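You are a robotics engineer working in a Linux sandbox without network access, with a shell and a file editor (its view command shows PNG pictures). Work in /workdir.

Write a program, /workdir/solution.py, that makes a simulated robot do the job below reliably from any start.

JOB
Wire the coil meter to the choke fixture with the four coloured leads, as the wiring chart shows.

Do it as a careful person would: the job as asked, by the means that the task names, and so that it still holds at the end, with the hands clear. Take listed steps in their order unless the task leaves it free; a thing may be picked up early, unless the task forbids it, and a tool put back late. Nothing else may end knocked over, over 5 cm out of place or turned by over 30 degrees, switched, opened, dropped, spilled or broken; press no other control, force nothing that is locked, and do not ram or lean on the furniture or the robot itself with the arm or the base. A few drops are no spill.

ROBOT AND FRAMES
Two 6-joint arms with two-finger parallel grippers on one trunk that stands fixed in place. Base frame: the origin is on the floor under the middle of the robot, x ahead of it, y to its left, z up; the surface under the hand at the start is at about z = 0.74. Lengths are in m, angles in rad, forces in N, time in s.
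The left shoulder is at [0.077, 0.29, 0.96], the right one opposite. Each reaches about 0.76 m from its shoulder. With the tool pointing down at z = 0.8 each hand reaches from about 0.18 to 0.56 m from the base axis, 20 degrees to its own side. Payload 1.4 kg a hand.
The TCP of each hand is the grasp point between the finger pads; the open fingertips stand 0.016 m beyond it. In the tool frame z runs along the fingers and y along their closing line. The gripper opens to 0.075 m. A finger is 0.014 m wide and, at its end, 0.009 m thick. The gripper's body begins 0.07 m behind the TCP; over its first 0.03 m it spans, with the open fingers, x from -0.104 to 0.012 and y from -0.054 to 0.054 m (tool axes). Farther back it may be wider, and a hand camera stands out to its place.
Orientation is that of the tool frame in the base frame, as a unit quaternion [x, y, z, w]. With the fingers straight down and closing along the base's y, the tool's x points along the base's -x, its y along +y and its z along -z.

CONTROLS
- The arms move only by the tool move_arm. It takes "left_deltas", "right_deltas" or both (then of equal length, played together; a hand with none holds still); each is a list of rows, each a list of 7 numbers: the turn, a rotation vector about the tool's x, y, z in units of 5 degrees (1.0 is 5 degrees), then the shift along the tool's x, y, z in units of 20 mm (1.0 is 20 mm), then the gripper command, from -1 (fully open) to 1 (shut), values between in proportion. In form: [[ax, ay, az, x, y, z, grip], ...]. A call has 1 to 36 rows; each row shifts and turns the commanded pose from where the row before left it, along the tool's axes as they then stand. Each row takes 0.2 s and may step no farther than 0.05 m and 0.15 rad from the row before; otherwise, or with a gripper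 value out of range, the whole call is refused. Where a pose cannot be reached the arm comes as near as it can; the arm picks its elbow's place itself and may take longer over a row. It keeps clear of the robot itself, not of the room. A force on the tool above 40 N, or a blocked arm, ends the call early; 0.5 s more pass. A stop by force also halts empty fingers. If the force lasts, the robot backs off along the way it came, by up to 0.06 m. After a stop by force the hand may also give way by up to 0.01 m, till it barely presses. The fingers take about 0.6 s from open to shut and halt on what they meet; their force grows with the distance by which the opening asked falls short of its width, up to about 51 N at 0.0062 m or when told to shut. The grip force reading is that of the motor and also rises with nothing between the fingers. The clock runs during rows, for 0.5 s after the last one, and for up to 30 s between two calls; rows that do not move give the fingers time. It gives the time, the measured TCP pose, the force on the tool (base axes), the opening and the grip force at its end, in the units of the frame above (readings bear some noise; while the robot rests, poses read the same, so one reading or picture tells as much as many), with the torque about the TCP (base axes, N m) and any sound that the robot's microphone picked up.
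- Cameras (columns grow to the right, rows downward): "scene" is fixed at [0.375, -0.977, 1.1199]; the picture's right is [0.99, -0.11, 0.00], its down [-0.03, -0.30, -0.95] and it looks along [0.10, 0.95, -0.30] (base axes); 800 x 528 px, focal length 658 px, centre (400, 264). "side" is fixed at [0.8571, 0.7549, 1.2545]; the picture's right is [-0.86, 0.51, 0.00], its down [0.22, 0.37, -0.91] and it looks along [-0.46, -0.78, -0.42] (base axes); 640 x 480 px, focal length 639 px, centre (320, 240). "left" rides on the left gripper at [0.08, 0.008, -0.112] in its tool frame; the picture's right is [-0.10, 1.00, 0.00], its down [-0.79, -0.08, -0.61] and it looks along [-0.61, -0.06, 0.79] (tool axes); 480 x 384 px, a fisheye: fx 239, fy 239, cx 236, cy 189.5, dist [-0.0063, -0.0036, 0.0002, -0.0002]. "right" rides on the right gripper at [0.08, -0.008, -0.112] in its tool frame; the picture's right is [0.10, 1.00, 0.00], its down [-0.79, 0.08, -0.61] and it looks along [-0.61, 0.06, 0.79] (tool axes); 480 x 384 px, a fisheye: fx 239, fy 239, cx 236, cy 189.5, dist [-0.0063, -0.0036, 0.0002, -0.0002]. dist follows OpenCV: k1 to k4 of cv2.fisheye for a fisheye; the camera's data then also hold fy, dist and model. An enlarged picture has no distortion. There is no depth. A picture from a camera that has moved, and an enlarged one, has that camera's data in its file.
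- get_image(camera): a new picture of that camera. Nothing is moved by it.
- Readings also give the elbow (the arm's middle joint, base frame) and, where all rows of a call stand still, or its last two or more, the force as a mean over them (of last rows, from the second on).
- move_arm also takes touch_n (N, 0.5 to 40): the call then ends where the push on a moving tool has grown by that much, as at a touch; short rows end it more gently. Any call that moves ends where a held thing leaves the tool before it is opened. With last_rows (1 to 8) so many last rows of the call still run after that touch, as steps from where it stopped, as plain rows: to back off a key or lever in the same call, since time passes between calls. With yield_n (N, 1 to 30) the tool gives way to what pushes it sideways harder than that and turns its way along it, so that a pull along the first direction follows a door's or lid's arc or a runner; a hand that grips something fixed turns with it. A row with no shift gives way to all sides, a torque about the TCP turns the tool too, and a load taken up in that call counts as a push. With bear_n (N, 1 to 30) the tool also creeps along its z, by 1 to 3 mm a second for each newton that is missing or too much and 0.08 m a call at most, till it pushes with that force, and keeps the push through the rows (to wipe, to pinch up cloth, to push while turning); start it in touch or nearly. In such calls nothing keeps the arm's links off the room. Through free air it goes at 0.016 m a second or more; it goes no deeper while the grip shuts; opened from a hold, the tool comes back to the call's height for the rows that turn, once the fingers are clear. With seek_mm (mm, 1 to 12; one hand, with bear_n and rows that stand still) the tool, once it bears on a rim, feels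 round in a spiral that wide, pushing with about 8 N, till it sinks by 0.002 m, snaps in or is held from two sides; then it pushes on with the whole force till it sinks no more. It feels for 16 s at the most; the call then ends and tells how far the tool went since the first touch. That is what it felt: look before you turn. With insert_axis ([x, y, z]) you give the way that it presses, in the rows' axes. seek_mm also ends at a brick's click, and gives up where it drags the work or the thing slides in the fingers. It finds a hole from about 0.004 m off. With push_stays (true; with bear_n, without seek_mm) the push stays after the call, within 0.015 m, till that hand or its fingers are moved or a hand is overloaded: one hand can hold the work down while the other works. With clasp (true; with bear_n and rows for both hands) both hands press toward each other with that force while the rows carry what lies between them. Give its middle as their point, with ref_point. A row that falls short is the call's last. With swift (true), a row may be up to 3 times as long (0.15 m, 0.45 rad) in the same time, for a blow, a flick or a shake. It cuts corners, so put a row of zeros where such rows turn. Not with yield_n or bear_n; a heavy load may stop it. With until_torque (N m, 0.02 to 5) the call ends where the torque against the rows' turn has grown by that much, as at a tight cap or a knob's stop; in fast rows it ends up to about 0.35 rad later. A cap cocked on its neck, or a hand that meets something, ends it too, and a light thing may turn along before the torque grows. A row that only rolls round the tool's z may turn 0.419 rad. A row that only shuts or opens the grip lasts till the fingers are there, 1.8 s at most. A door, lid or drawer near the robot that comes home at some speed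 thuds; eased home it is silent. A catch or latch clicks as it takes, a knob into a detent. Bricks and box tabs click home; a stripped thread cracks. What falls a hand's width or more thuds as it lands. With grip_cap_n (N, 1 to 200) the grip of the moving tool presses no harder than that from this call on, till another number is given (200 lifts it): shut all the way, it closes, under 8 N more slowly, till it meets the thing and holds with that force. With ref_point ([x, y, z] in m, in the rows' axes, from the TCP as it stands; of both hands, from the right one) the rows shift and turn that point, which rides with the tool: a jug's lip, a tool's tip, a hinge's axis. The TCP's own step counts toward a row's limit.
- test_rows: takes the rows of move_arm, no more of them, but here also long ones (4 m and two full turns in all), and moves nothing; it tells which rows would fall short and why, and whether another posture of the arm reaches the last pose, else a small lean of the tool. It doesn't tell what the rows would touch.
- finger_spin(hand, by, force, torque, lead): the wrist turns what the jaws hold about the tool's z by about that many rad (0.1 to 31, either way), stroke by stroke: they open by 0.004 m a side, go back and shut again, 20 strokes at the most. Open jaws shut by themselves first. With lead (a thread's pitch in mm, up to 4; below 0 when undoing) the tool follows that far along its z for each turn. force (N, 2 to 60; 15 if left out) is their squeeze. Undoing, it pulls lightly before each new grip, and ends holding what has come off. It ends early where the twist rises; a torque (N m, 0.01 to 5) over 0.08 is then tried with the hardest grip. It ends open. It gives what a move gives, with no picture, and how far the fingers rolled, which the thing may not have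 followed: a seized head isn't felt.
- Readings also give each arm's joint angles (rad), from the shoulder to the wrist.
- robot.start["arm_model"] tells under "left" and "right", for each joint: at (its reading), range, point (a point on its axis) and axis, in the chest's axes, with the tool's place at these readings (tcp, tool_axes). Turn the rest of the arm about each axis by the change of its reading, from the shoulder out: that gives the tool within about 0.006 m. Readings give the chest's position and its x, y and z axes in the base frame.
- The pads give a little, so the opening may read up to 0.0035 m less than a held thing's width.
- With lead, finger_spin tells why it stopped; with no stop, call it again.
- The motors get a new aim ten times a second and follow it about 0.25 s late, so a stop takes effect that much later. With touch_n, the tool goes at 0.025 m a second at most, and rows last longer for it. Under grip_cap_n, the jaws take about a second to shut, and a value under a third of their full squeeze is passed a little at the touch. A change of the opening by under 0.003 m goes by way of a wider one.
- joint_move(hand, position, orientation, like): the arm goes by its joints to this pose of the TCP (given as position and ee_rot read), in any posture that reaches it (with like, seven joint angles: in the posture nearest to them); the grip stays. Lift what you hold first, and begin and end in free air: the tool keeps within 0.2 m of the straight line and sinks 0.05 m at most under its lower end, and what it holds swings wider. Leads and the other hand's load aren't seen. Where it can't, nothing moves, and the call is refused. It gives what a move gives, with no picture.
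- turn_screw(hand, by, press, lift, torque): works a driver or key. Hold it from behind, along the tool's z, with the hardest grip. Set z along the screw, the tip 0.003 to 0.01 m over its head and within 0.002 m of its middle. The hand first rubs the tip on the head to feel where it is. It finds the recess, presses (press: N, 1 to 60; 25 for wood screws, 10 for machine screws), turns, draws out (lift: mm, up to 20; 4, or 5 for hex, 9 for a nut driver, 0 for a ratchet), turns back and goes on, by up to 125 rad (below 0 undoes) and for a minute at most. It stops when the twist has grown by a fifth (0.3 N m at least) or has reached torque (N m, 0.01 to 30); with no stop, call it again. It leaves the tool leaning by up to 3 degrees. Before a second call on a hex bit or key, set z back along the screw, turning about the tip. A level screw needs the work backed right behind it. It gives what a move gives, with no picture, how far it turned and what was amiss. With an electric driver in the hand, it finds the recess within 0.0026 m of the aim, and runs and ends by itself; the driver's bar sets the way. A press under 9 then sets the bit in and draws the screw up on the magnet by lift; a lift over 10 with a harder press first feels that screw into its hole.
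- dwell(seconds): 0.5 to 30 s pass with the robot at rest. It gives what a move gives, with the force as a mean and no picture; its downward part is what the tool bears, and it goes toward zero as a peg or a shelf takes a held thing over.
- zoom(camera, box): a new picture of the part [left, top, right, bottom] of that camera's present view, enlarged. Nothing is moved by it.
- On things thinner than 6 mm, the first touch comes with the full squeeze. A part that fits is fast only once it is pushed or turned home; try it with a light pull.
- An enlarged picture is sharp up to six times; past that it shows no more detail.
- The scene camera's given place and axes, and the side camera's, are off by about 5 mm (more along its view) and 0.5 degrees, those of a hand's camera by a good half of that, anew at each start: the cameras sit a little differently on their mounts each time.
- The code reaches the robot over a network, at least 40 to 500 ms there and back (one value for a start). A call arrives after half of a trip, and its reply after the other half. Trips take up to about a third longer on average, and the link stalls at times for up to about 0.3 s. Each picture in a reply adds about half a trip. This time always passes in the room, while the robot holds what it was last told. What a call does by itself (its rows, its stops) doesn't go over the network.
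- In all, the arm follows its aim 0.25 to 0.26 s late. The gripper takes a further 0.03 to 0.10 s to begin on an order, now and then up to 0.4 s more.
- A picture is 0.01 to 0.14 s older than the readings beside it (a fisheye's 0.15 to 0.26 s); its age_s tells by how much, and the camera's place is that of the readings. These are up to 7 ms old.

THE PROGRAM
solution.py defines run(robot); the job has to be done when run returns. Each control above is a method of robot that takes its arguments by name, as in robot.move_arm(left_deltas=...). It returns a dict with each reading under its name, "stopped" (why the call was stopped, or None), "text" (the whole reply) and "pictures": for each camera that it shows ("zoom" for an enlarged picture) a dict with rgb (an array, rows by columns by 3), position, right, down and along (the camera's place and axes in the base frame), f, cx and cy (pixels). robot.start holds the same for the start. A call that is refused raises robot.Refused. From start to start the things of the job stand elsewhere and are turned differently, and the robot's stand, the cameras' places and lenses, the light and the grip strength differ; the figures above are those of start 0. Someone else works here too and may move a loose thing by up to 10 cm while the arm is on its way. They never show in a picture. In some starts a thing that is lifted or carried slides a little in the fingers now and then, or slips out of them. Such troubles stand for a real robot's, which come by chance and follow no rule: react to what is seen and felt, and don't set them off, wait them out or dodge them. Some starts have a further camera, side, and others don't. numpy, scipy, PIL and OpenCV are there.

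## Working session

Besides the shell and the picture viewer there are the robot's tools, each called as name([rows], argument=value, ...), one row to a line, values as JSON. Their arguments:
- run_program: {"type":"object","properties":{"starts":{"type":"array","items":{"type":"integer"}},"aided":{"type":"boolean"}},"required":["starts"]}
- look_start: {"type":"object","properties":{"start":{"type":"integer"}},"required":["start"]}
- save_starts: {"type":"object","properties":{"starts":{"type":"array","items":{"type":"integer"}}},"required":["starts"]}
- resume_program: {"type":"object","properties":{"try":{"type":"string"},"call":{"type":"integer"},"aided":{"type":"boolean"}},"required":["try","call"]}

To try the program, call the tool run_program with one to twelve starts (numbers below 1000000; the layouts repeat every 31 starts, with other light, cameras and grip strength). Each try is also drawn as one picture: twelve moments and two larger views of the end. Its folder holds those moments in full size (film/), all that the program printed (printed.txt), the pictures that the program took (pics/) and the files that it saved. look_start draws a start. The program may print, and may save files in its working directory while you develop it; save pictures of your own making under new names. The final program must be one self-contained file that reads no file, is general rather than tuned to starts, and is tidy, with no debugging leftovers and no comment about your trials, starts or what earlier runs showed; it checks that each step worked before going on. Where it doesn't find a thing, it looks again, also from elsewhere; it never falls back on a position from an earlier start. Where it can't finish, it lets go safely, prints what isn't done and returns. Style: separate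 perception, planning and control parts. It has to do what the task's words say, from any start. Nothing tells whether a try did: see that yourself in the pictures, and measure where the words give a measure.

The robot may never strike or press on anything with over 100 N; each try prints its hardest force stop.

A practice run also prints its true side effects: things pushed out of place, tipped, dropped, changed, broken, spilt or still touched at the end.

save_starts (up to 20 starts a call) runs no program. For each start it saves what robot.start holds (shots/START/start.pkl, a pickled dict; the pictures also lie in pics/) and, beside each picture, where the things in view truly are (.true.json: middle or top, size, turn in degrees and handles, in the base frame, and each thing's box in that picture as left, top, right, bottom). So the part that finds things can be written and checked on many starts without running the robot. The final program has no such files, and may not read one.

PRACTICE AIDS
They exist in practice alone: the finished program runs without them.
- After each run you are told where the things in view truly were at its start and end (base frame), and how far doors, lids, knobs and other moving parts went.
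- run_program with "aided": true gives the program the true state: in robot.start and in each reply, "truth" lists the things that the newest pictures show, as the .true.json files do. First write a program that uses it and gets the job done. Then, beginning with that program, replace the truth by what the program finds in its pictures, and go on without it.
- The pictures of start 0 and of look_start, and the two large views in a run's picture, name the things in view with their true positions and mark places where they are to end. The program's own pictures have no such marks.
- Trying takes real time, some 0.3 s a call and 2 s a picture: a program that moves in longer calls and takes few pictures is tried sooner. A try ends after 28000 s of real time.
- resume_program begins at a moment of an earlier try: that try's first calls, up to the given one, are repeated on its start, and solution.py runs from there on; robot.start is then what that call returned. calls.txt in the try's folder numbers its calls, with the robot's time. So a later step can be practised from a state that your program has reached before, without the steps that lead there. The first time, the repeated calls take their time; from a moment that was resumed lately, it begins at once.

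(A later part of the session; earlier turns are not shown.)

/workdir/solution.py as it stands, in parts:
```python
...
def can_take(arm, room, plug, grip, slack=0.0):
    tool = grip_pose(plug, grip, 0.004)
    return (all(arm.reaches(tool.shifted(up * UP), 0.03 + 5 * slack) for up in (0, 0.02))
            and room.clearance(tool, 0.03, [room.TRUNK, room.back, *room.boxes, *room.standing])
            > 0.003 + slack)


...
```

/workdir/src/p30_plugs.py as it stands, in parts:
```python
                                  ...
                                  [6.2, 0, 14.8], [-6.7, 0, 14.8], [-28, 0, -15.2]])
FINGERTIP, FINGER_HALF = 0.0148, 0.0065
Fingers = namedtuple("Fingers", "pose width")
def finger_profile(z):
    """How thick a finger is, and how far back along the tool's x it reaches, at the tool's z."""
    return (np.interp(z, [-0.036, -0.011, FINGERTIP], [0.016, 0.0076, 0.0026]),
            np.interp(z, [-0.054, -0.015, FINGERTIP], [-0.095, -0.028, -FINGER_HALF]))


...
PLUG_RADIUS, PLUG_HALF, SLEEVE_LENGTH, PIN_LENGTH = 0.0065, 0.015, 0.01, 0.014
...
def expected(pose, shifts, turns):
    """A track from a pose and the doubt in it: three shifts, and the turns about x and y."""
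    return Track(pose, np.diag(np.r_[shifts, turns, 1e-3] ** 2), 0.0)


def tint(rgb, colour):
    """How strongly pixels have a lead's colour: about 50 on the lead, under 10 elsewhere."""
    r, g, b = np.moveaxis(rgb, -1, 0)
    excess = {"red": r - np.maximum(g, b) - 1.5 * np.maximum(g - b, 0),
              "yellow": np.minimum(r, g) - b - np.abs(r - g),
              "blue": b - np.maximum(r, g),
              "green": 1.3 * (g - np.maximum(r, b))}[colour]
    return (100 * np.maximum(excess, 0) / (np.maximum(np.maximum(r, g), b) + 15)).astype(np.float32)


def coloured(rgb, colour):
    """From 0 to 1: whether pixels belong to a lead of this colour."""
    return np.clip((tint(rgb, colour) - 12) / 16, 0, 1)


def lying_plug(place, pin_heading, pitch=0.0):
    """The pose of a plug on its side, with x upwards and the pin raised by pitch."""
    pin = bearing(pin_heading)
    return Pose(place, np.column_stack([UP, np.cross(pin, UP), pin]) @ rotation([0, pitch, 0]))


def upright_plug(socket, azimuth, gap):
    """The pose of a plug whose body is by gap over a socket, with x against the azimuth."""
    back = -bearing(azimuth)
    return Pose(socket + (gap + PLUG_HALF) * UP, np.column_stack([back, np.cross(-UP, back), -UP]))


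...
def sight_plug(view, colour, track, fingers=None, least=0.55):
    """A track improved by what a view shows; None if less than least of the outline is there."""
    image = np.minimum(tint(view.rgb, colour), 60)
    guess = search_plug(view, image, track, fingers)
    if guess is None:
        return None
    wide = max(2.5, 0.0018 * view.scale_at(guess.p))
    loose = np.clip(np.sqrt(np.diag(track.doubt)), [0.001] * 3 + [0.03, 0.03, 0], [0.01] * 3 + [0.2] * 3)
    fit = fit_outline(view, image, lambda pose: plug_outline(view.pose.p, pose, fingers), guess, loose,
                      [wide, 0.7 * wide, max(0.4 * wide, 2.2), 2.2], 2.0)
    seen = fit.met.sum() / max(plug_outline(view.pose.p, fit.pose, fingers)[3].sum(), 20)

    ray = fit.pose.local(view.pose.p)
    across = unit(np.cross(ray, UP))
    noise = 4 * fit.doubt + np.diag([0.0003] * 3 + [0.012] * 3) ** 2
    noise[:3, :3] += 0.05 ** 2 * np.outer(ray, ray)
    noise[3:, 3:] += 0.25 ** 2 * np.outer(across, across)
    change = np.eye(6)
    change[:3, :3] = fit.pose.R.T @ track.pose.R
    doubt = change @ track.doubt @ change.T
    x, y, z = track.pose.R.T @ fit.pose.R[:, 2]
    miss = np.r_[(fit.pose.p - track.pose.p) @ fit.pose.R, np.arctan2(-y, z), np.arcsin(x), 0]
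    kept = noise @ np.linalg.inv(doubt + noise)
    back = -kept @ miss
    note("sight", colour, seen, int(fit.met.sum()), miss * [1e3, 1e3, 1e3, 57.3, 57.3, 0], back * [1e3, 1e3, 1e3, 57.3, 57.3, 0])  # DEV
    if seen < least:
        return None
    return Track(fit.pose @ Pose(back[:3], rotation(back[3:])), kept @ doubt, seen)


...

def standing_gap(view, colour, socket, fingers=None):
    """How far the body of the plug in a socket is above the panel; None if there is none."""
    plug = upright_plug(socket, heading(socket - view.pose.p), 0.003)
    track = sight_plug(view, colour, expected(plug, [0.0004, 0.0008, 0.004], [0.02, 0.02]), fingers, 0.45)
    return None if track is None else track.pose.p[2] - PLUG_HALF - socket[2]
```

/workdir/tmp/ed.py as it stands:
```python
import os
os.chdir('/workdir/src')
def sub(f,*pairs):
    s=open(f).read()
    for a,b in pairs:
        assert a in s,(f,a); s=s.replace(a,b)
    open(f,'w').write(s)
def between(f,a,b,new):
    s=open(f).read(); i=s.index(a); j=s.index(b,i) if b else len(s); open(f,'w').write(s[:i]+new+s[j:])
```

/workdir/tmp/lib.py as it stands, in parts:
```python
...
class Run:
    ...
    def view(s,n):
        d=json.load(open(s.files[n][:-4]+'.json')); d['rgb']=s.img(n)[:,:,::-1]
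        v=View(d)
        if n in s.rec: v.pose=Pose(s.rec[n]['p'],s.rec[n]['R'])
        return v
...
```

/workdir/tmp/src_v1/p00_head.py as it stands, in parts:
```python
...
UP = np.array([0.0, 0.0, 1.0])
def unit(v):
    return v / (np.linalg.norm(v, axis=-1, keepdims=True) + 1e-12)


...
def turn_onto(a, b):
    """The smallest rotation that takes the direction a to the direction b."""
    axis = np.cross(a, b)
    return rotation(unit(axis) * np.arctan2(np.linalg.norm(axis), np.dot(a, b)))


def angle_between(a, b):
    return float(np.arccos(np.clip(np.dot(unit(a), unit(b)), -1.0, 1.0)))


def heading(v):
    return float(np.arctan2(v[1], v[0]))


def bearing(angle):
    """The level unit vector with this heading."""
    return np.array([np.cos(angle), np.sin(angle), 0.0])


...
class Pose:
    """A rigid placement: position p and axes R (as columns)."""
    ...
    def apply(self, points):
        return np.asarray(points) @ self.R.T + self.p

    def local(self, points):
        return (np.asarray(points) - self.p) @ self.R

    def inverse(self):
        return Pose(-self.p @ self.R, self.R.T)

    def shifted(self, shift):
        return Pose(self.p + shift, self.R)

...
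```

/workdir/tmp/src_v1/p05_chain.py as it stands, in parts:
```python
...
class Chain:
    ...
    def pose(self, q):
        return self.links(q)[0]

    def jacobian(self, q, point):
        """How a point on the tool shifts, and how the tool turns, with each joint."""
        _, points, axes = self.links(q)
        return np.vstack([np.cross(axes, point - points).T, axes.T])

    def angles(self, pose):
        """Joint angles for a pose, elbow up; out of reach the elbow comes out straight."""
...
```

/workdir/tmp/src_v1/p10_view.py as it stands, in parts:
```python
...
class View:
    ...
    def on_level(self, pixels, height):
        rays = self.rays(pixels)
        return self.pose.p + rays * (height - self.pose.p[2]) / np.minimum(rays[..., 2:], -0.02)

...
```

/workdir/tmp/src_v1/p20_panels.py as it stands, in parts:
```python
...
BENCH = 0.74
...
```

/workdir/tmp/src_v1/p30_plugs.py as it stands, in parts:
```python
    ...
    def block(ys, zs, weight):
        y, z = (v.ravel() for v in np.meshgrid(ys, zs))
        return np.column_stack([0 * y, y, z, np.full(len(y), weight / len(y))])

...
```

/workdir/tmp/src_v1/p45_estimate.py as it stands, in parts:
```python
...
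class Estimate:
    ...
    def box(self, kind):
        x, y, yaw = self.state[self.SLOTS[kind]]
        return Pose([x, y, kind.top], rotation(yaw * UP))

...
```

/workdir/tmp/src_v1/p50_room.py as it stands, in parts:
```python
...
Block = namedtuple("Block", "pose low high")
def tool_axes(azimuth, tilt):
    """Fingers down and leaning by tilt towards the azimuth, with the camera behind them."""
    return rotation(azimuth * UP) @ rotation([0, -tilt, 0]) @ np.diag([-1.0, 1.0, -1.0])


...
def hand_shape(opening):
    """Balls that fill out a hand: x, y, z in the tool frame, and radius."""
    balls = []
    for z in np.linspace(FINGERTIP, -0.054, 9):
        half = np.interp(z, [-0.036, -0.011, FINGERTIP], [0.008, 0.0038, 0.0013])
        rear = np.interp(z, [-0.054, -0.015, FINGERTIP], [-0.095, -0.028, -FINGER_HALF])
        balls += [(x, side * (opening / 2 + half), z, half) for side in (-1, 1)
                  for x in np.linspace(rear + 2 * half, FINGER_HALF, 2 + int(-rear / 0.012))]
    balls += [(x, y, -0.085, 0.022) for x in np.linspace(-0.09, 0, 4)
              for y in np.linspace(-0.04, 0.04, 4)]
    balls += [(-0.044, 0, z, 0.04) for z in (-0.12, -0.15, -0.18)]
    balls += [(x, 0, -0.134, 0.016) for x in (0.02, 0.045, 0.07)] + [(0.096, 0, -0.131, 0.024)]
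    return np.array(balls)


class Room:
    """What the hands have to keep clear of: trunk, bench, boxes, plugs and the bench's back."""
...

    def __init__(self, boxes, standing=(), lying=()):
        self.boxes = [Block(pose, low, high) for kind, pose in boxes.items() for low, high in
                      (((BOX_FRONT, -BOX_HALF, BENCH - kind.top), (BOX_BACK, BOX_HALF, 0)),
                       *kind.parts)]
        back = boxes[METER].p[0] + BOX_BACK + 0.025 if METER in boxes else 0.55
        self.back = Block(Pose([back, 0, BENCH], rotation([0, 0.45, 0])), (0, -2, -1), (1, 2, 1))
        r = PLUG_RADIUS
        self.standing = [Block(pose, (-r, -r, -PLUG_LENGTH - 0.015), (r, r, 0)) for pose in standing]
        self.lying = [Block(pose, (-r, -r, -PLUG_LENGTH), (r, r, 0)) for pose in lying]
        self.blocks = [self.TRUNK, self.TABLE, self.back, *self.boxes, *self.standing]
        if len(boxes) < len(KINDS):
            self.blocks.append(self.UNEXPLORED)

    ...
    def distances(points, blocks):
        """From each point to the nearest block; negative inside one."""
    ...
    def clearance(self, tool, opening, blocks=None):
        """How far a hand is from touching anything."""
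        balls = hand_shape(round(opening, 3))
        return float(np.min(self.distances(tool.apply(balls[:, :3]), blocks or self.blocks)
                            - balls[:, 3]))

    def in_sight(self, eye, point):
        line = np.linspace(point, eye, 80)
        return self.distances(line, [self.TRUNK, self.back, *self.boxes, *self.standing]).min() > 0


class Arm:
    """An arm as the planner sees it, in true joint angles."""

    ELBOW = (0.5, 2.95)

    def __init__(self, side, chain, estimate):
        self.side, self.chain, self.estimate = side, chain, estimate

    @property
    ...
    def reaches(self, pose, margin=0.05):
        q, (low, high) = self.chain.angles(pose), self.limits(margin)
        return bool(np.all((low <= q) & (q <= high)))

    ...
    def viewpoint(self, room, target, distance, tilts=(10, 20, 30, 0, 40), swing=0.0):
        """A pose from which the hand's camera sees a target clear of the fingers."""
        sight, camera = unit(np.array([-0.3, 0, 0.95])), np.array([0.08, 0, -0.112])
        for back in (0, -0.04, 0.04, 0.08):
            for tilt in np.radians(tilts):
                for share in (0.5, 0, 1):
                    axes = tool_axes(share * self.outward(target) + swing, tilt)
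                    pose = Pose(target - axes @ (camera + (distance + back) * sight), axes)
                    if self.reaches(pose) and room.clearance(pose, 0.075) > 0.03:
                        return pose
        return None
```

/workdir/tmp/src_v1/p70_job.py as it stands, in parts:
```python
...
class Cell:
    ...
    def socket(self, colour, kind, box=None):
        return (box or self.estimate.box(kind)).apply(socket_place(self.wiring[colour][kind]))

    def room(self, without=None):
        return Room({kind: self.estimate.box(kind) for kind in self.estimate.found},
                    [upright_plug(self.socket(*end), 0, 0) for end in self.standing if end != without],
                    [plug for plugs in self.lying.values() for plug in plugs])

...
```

View /workdir/tmp/a.png

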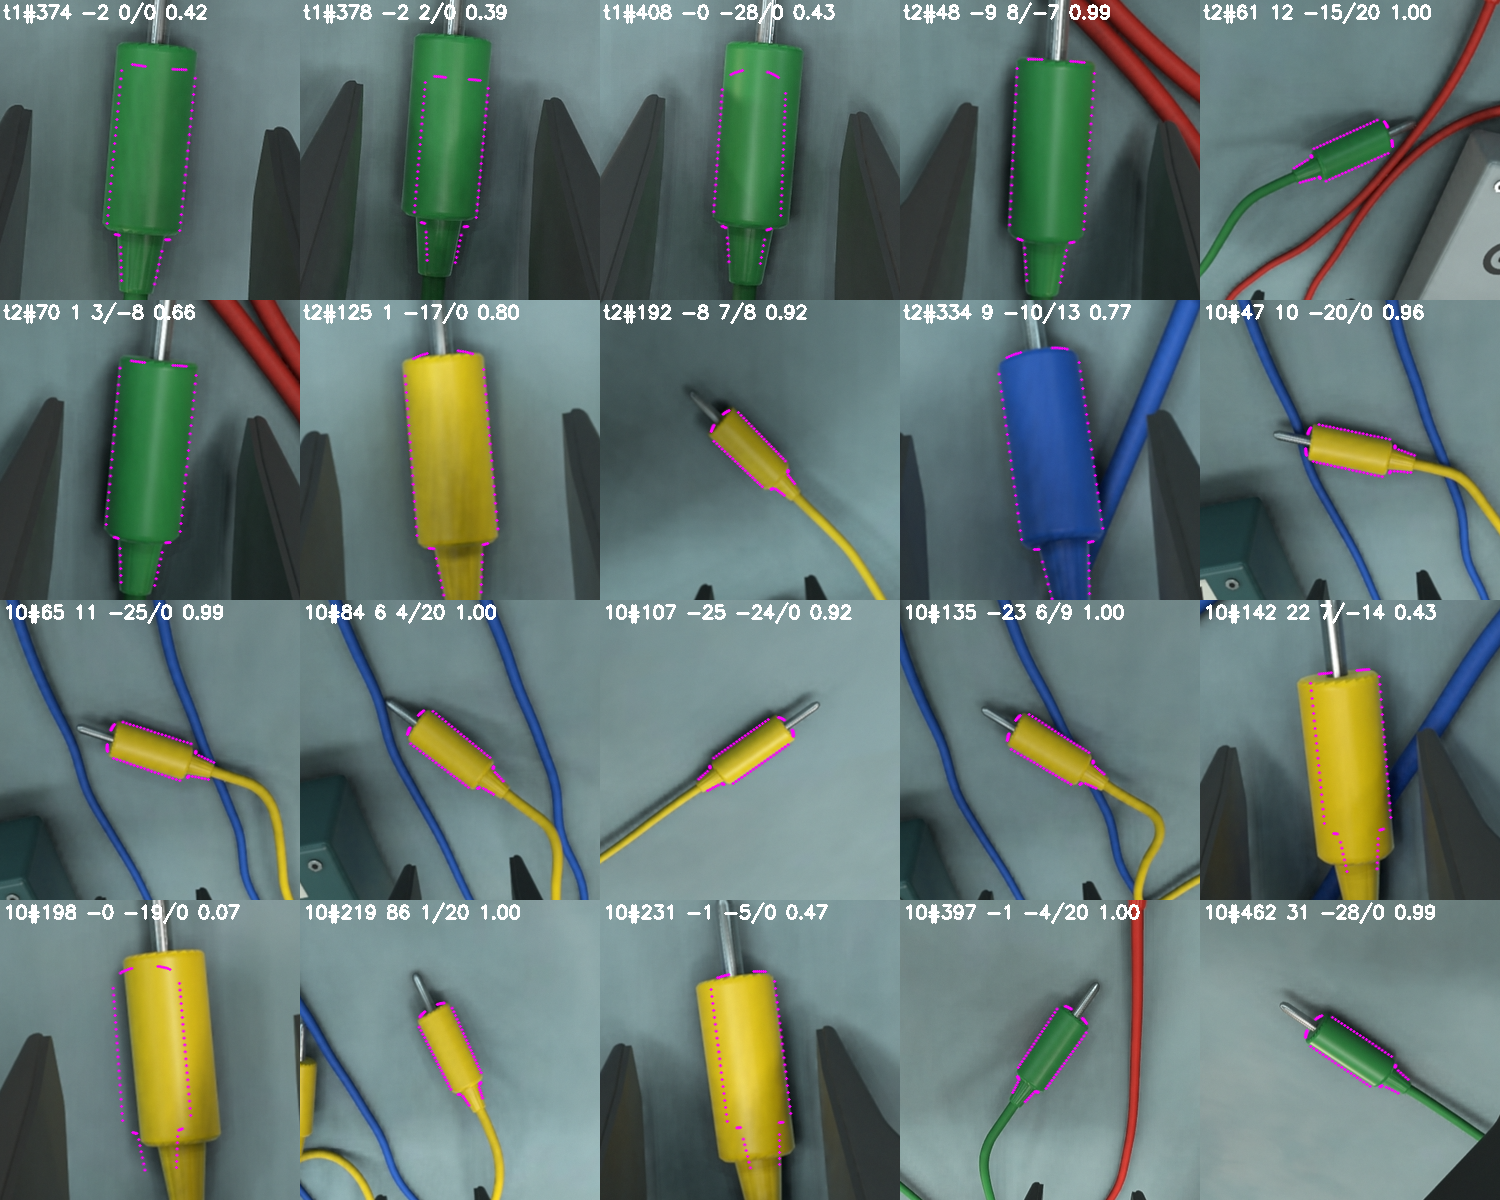

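```bash
cd /workdir/src; cat > ../tmp/e.py <<'E'
import sys; sys.path.insert(0,'/workdir/tmp')
from ed import *
sub('p30_plugs.py',("0.05 ** 2 * np.outer(ray, ray)","0.03 ** 2 * np.outer(ray, ray)"),
('''def tint(rgb''','''def widened(track, shifts, turns):
    return track._replace(doubt=track.doubt + expected(track.pose, shifts, turns).doubt)


def tint(rgb'''),
('''def upright_plug(''','''def levelled(plug):
    return lying_plug(plug.p, heading(plug.R[:, 2]))


def upright_plug('''),
('''def standing_gap(''','''def plug_near(view, colour, place, depth_doubt, pitch_doubt, least):
    """The plug, lying any way round, whose middle a view shows at about this place; or None."""
    prior = expected(lying_plug(place, 0), [0.003] * 3, [3, pitch_doubt])
    ray = unit(prior.pose.local(view.pose.p))
    prior.doubt[:3, :3] += depth_doubt ** 2 * np.outer(ray, ray)
    return sight_plug(view, colour, prior, least=least)


def cable_points(view, colour):
    """Where a view from above shows a lead, as points on the bench."""
    mask = coloured(view.rgb, colour) > 0.8
    points = view.on_level(np.argwhere(mask)[:, ::-1], BENCH)
    return 0.004 * np.unique(np.round(points / 0.004), axis=0)


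def standing_gap('''))
between('p50_room.py','FINGERTIP, FINGER_HALF','Block = ','')
between('p50_room.py','    for z in np.linspace(FINGERTIP, -0.054, 9)','    balls += [(x, y, -0.085','''    for z, rear in np.linspace((FINGERTIP, -FINGER_HALF), (-0.054, -0.095), 11):
        half = finger_profile(z)[0] / 2
        balls += [(x, side * (opening / 2 + half), z - half / 2, half) for side in (-1, 1)
                  for x in np.linspace(rear + half, FINGER_HALF, 2 + int(-rear / 0.012))]
''')
between('p50_room.py','    def __init__(self, boxes, standing','        self.boxes = ','''    def __init__(self, boxes, standing=(), lying=(), cables=()):
''')
between('p50_room.py','        r = PLUG_RADIUS','        self.blocks = [self.TRUNK','''        size = np.array([PLUG_RADIUS, PLUG_RADIUS, PLUG_HALF])
        self.standing = [Block(pose, -size - 0.015 * UP, size) for pose in standing]
        self.lying = [Block(pose, -size, size) for pose in lying]
        self.cables = np.reshape(cables, (-1, 3))
''')
between('p50_room.py','    def in_sight(','class Arm','''    def in_sight(self, eye, point, margin=0.0):
        line = np.linspace(point, point + 0.2 * unit(eye - point), 60)
        return self.distances(line, [self.back, *self.boxes, *self.standing]).min() > margin

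    def resting_place(self, eye, ray):
        """Where a plug seen along a ray would lie; None if that is no place for a loose plug."""
        line = np.linspace(eye, eye + ray * (BENCH + PLUG_RADIUS - eye[2]) / ray[2], 200)
        on_box = np.flatnonzero(self.distances(line - PLUG_RADIUS * UP, self.boxes) < 0)
        line = line[:on_box[0] + 1] if len(on_box) else line
        return line[-1] if self.distances(line, [self.TRUNK, self.back]).min() > 0 else None

    def cables_at(self, plug, before, behind, beside):
        """Whether a cable lies within a rectangle around a lying plug."""
        _, y, z = plug.local(self.cables).T
        return bool(np.any((np.abs(y) < beside) & (z < before) & (z > -behind)))


''')
sub('p50_room.py',('''                    if self.reaches(pose) and room.clearance(pose, 0.075) > 0.03:
                        return pose
        return None
''','''                    if self.reaches(pose) and room.clearance(pose, 0.075) > 0.03:
                        return pose
        return None

    def watching_poses(self, room, socket, azimuth):
        """Poses, high on this arm's side, from which to watch the other hand at a socket."""
        side, camera = np.sign(self.chain.points[0, 1]), np.array([0.08, 0, -0.112])
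        for askew, distance in itertools.product((15, 30, 0, -15, 42, -30), (0.4, 0.46, 0.52)):
            facing = azimuth - side * np.radians(90 - askew)
            eye = socket - distance * bearing(facing) + 0.26 * UP
            if not all(room.in_sight(eye, socket + up * UP, 0.005) for up in (0.015, 0.03)):
                continue
            poses = (Pose(eye - axes @ camera, axes) for axes in (
                tool_axes(facing + side * ahead, tilt) for ahead in (0.5, 0.25, 0) for tilt in (0.7, 0.85)))
            yield from itertools.islice((pose for pose in poses if self.reaches(pose)
                                         and room.clearance(pose, 0.075) > 0.05), 1)
'''))
E
python ../tmp/e.py
cat > p55_grips.py <<'E'


# ======================================================================
# Planning: taking, turning over and plugging in
# ======================================================================
# A lying plug is taken with the fingers leaning towards its pin, so that a quarter turn of the
# wrist stands it upright. That grip pushes it in until it stands by itself; a steeper grip then
# presses it home. A plug that cannot be taken that way is first moved to where it can.

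TIP_MARGIN = 0.0013
FIRST_STOP, SEATED_GAP = 0.004, 0.0018
STAND_FORCE, HOME_FORCE = 5.5, 18.0
CAGE_OPENING, PASSING_OPENING = 0.016, 0.026
JOINT_STIFFNESS = np.array([80.0, 80.0, 80.0, 10.0, 10.0, 10.0])

Grip = namedtuple("Grip", "tilt reversed")
PLUGGING_GRIP = Grip(np.radians(-32), False)
MOVING_GRIPS = [Grip(np.radians(tilt), reverse) for reverse in (False, True)
                for tilt in (0, 12, -12, 24, 34)]
Bench = namedtuple("Bench", "front right left")

# An arm takes a tracked plug with a grip. If spot is given it lays the plug there, and either
# changes to the plugging grip (regrip) or leaves it to be taken anew.
Pick = namedtuple("Pick", "arm track grip spot regrip")


def grip_pose(plug, grip, lift=0.0):
    """The tool's pose on a lying plug, with the fingertips by lift above what it lies on."""
    axes = tool_axes(heading(plug.R[:, 2]) + (0 if grip.reversed else np.pi), grip.tilt)
    height = lift + TIP_MARGIN + FINGER_HALF * abs(np.sin(grip.tilt))
    return Pose(plug.p + (height - PLUG_RADIUS) * UP - FINGERTIP * axes[:, 2], axes)


def held_pose(grip):
    """Where a plug sits in the hand with a grip."""
    plug = lying_plug(np.zeros(3), 0)
    return grip_pose(plug, grip).inverse() @ plug


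def loaded(arm, q, point, force):
    """How much farther the soft joints have to be sent to push with a force at a point."""
    return arm.chain.jacobian(q, point)[:3].T @ force / JOINT_STIFFNESS


def can_press(arm, room, tool, socket, force):
    """Whether the arm reaches a pose, and the farther pose that makes it push, with room to spare."""
    if not arm.reaches(tool) or room.clearance(tool, PASSING_OPENING) < 0.002:
        return False
    q = arm.chain.angles(tool)
    farther = arm.chain.pose(q + loaded(arm, q, socket, -force * UP))
    return arm.reaches(farther, 0.02) and room.clearance(farther, 0.013, [Room.TRUNK]) > 0.008


def homing_pose(arm, room, socket, azimuth):
    """The steepest grip on a standing plug that can press it home."""
    for tilt in np.radians([20, 26, 32, 38, 44]):
        axes = tool_axes(azimuth, tilt)
        tool = Pose(socket + (FIRST_STOP + PLUG_HALF - 0.001) * UP - FINGERTIP * axes[:, 2], axes)
        if can_press(arm, room, tool, socket, HOME_FORCE):
            return tool
    return None


def plugging_azimuth(arm, room, box, socket, held=held_pose(PLUGGING_GRIP)):
    """The direction from which an arm best brings a plug to a socket; None if it cannot."""
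    square, outward = heading(box.R[:, 0]), arm.outward(socket)
    for azimuth in sorted(square + np.radians(np.arange(-50, 51, 5)),
                          key=lambda a: (a - square) ** 2 + 0.6 * (a - outward) ** 2):
        tool = upright_plug(socket, azimuth, FIRST_STOP) @ held.inverse()
        if (can_press(arm, room, tool, socket, STAND_FORCE)
                and arm.reaches(tool.shifted(0.04 * UP)) and homing_pose(arm, room, socket, azimuth)):
            return azimuth
    return None


def can_take(arm, room, plug, grip, slack=0.0):
    """Whether an arm can set its fingers round a plug; slack is room to spare."""
    tool = grip_pose(plug, grip, 0.008)
    others = [block for block in room.lying if np.linalg.norm(block.pose.p - plug.p) > 0.01]
    return (all(arm.reaches(tool.shifted(up * UP), 0.03 + 5 * slack) for up in (-0.008, 0.02))
            and room.clearance(tool, 0.024, [room.TRUNK, room.back, *room.boxes, *room.standing])
            > 0.003 + min(slack, 0.003 + plug.p[2] - BENCH - 0.01 if plug.p[2] > BENCH + 0.02 else slack)
            and (not others or room.clearance(grip_pose(plug, grip), 0.018, others) > 0.5 * slack))


def laying_spots(room, plug, socket, mate, bench):
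    """Free places on the bench for a plug, those that call for the least change first."""
    others = [block for block in room.lying if np.linalg.norm(block.pose.p - plug.p) > 0.01]
    spots = []
    for x, y in itertools.product(np.arange(bench.front + 0.045, 0.48, 0.015),
                                  np.arange(bench.right, bench.left, 0.025)):
        place = np.array([x, y, BENCH + PLUG_RADIUS])
        if mate is None or np.linalg.norm(place - mate) < 0.36:
            cost = np.linalg.norm(place - plug.p) + 0.4 * np.linalg.norm(place - socket)
            for turn in np.radians(np.arange(-75, 76, 15)):
                spot = lying_plug(place, np.pi + turn)
                spots.append((cost + 0.05 * abs(turn) + 0.07 * angle_between(spot.R[:, 2], plug.R[:, 2])
                              + 0.2 * room.cables_at(spot, 0.035, 0.04, 0.025), spot))
    for _, spot in sorted(spots, key=lambda spot: spot[0]):
        if room.distances(spot.apply([[0, 0, 0.025], [0, 0, -0.015]]), others + room.boxes).min() > 0.03:
            yield spot


def possible_picks(arms, pluggers, room, tracks, socket, mate, bench):
    """Ways to get one of some plugs ready for a socket, the most direct first."""
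    tracks = sorted(tracks, key=lambda track: np.linalg.norm(track.pose.p - socket))
    for track, arm in itertools.product(tracks, pluggers):
        plug = levelled(track.pose)
        if (plug.p[2] < BENCH + 0.015 and not room.cables_at(plug, 0.012, 0.03, 0.018)
                and can_take(arm, room, plug, PLUGGING_GRIP, 0.002)):
            yield Pick(arm, track, PLUGGING_GRIP, None, False)
    for regrip, track, grip, arm in itertools.product((True, False), tracks, MOVING_GRIPS, arms):
        plug = levelled(track.pose)
        if (regrip and (grip.reversed or arm not in pluggers)) or not can_take(arm, room, plug, grip, 0.002):
            continue
        spots = (spot for spot in laying_spots(room, plug, socket, mate, bench)
                 if can_take(arm, room, spot, grip, 0.005)
                 and any(can_take(taker, room, spot, PLUGGING_GRIP, 0.006 if regrip else 0.015)
                         for taker in ([arm] if regrip else pluggers)))
        yield from (Pick(arm, track, grip, spot, regrip) for spot in itertools.islice(spots, 1))


def run_in(arm, room, tool, direction):
    """Poses by which a hand sinks to a pose along a direction, so that a cable trails behind."""
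    for run in (0.09, 0.06, 0.03, 0):
        way = [tool.shifted(up * UP - share * run * direction)
               for share, up in ((1, 0.045), (0.5, 0.018), (0, 0.008))]
        if all(arm.reaches(pose, 0.02) and room.clearance(pose, 0.013) > 0.008 for pose in way[:2]):
            break
    return way


def squared(held):
    """A plug's pose in the hand once the closing fingers have squared it up between them."""
    pin = unit(held.R[:, 2] * [1, 0, 1])
    return Pose(held.p * [1, 0, 1], turn_onto(held.R[:, 2], pin) @ held.R)
E
python - <<'E'
import sys; sys.path.insert(0,'/workdir/tmp')
from ed import *
sub('p55_grips.py',("""            > 0.003 + min(slack, 0.003 + plug.p[2] - BENCH - 0.01 if plug.p[2] > BENCH + 0.02 else slack)
""","""            > 0.003 + slack
"""))
E
```

```text
(no output)
```

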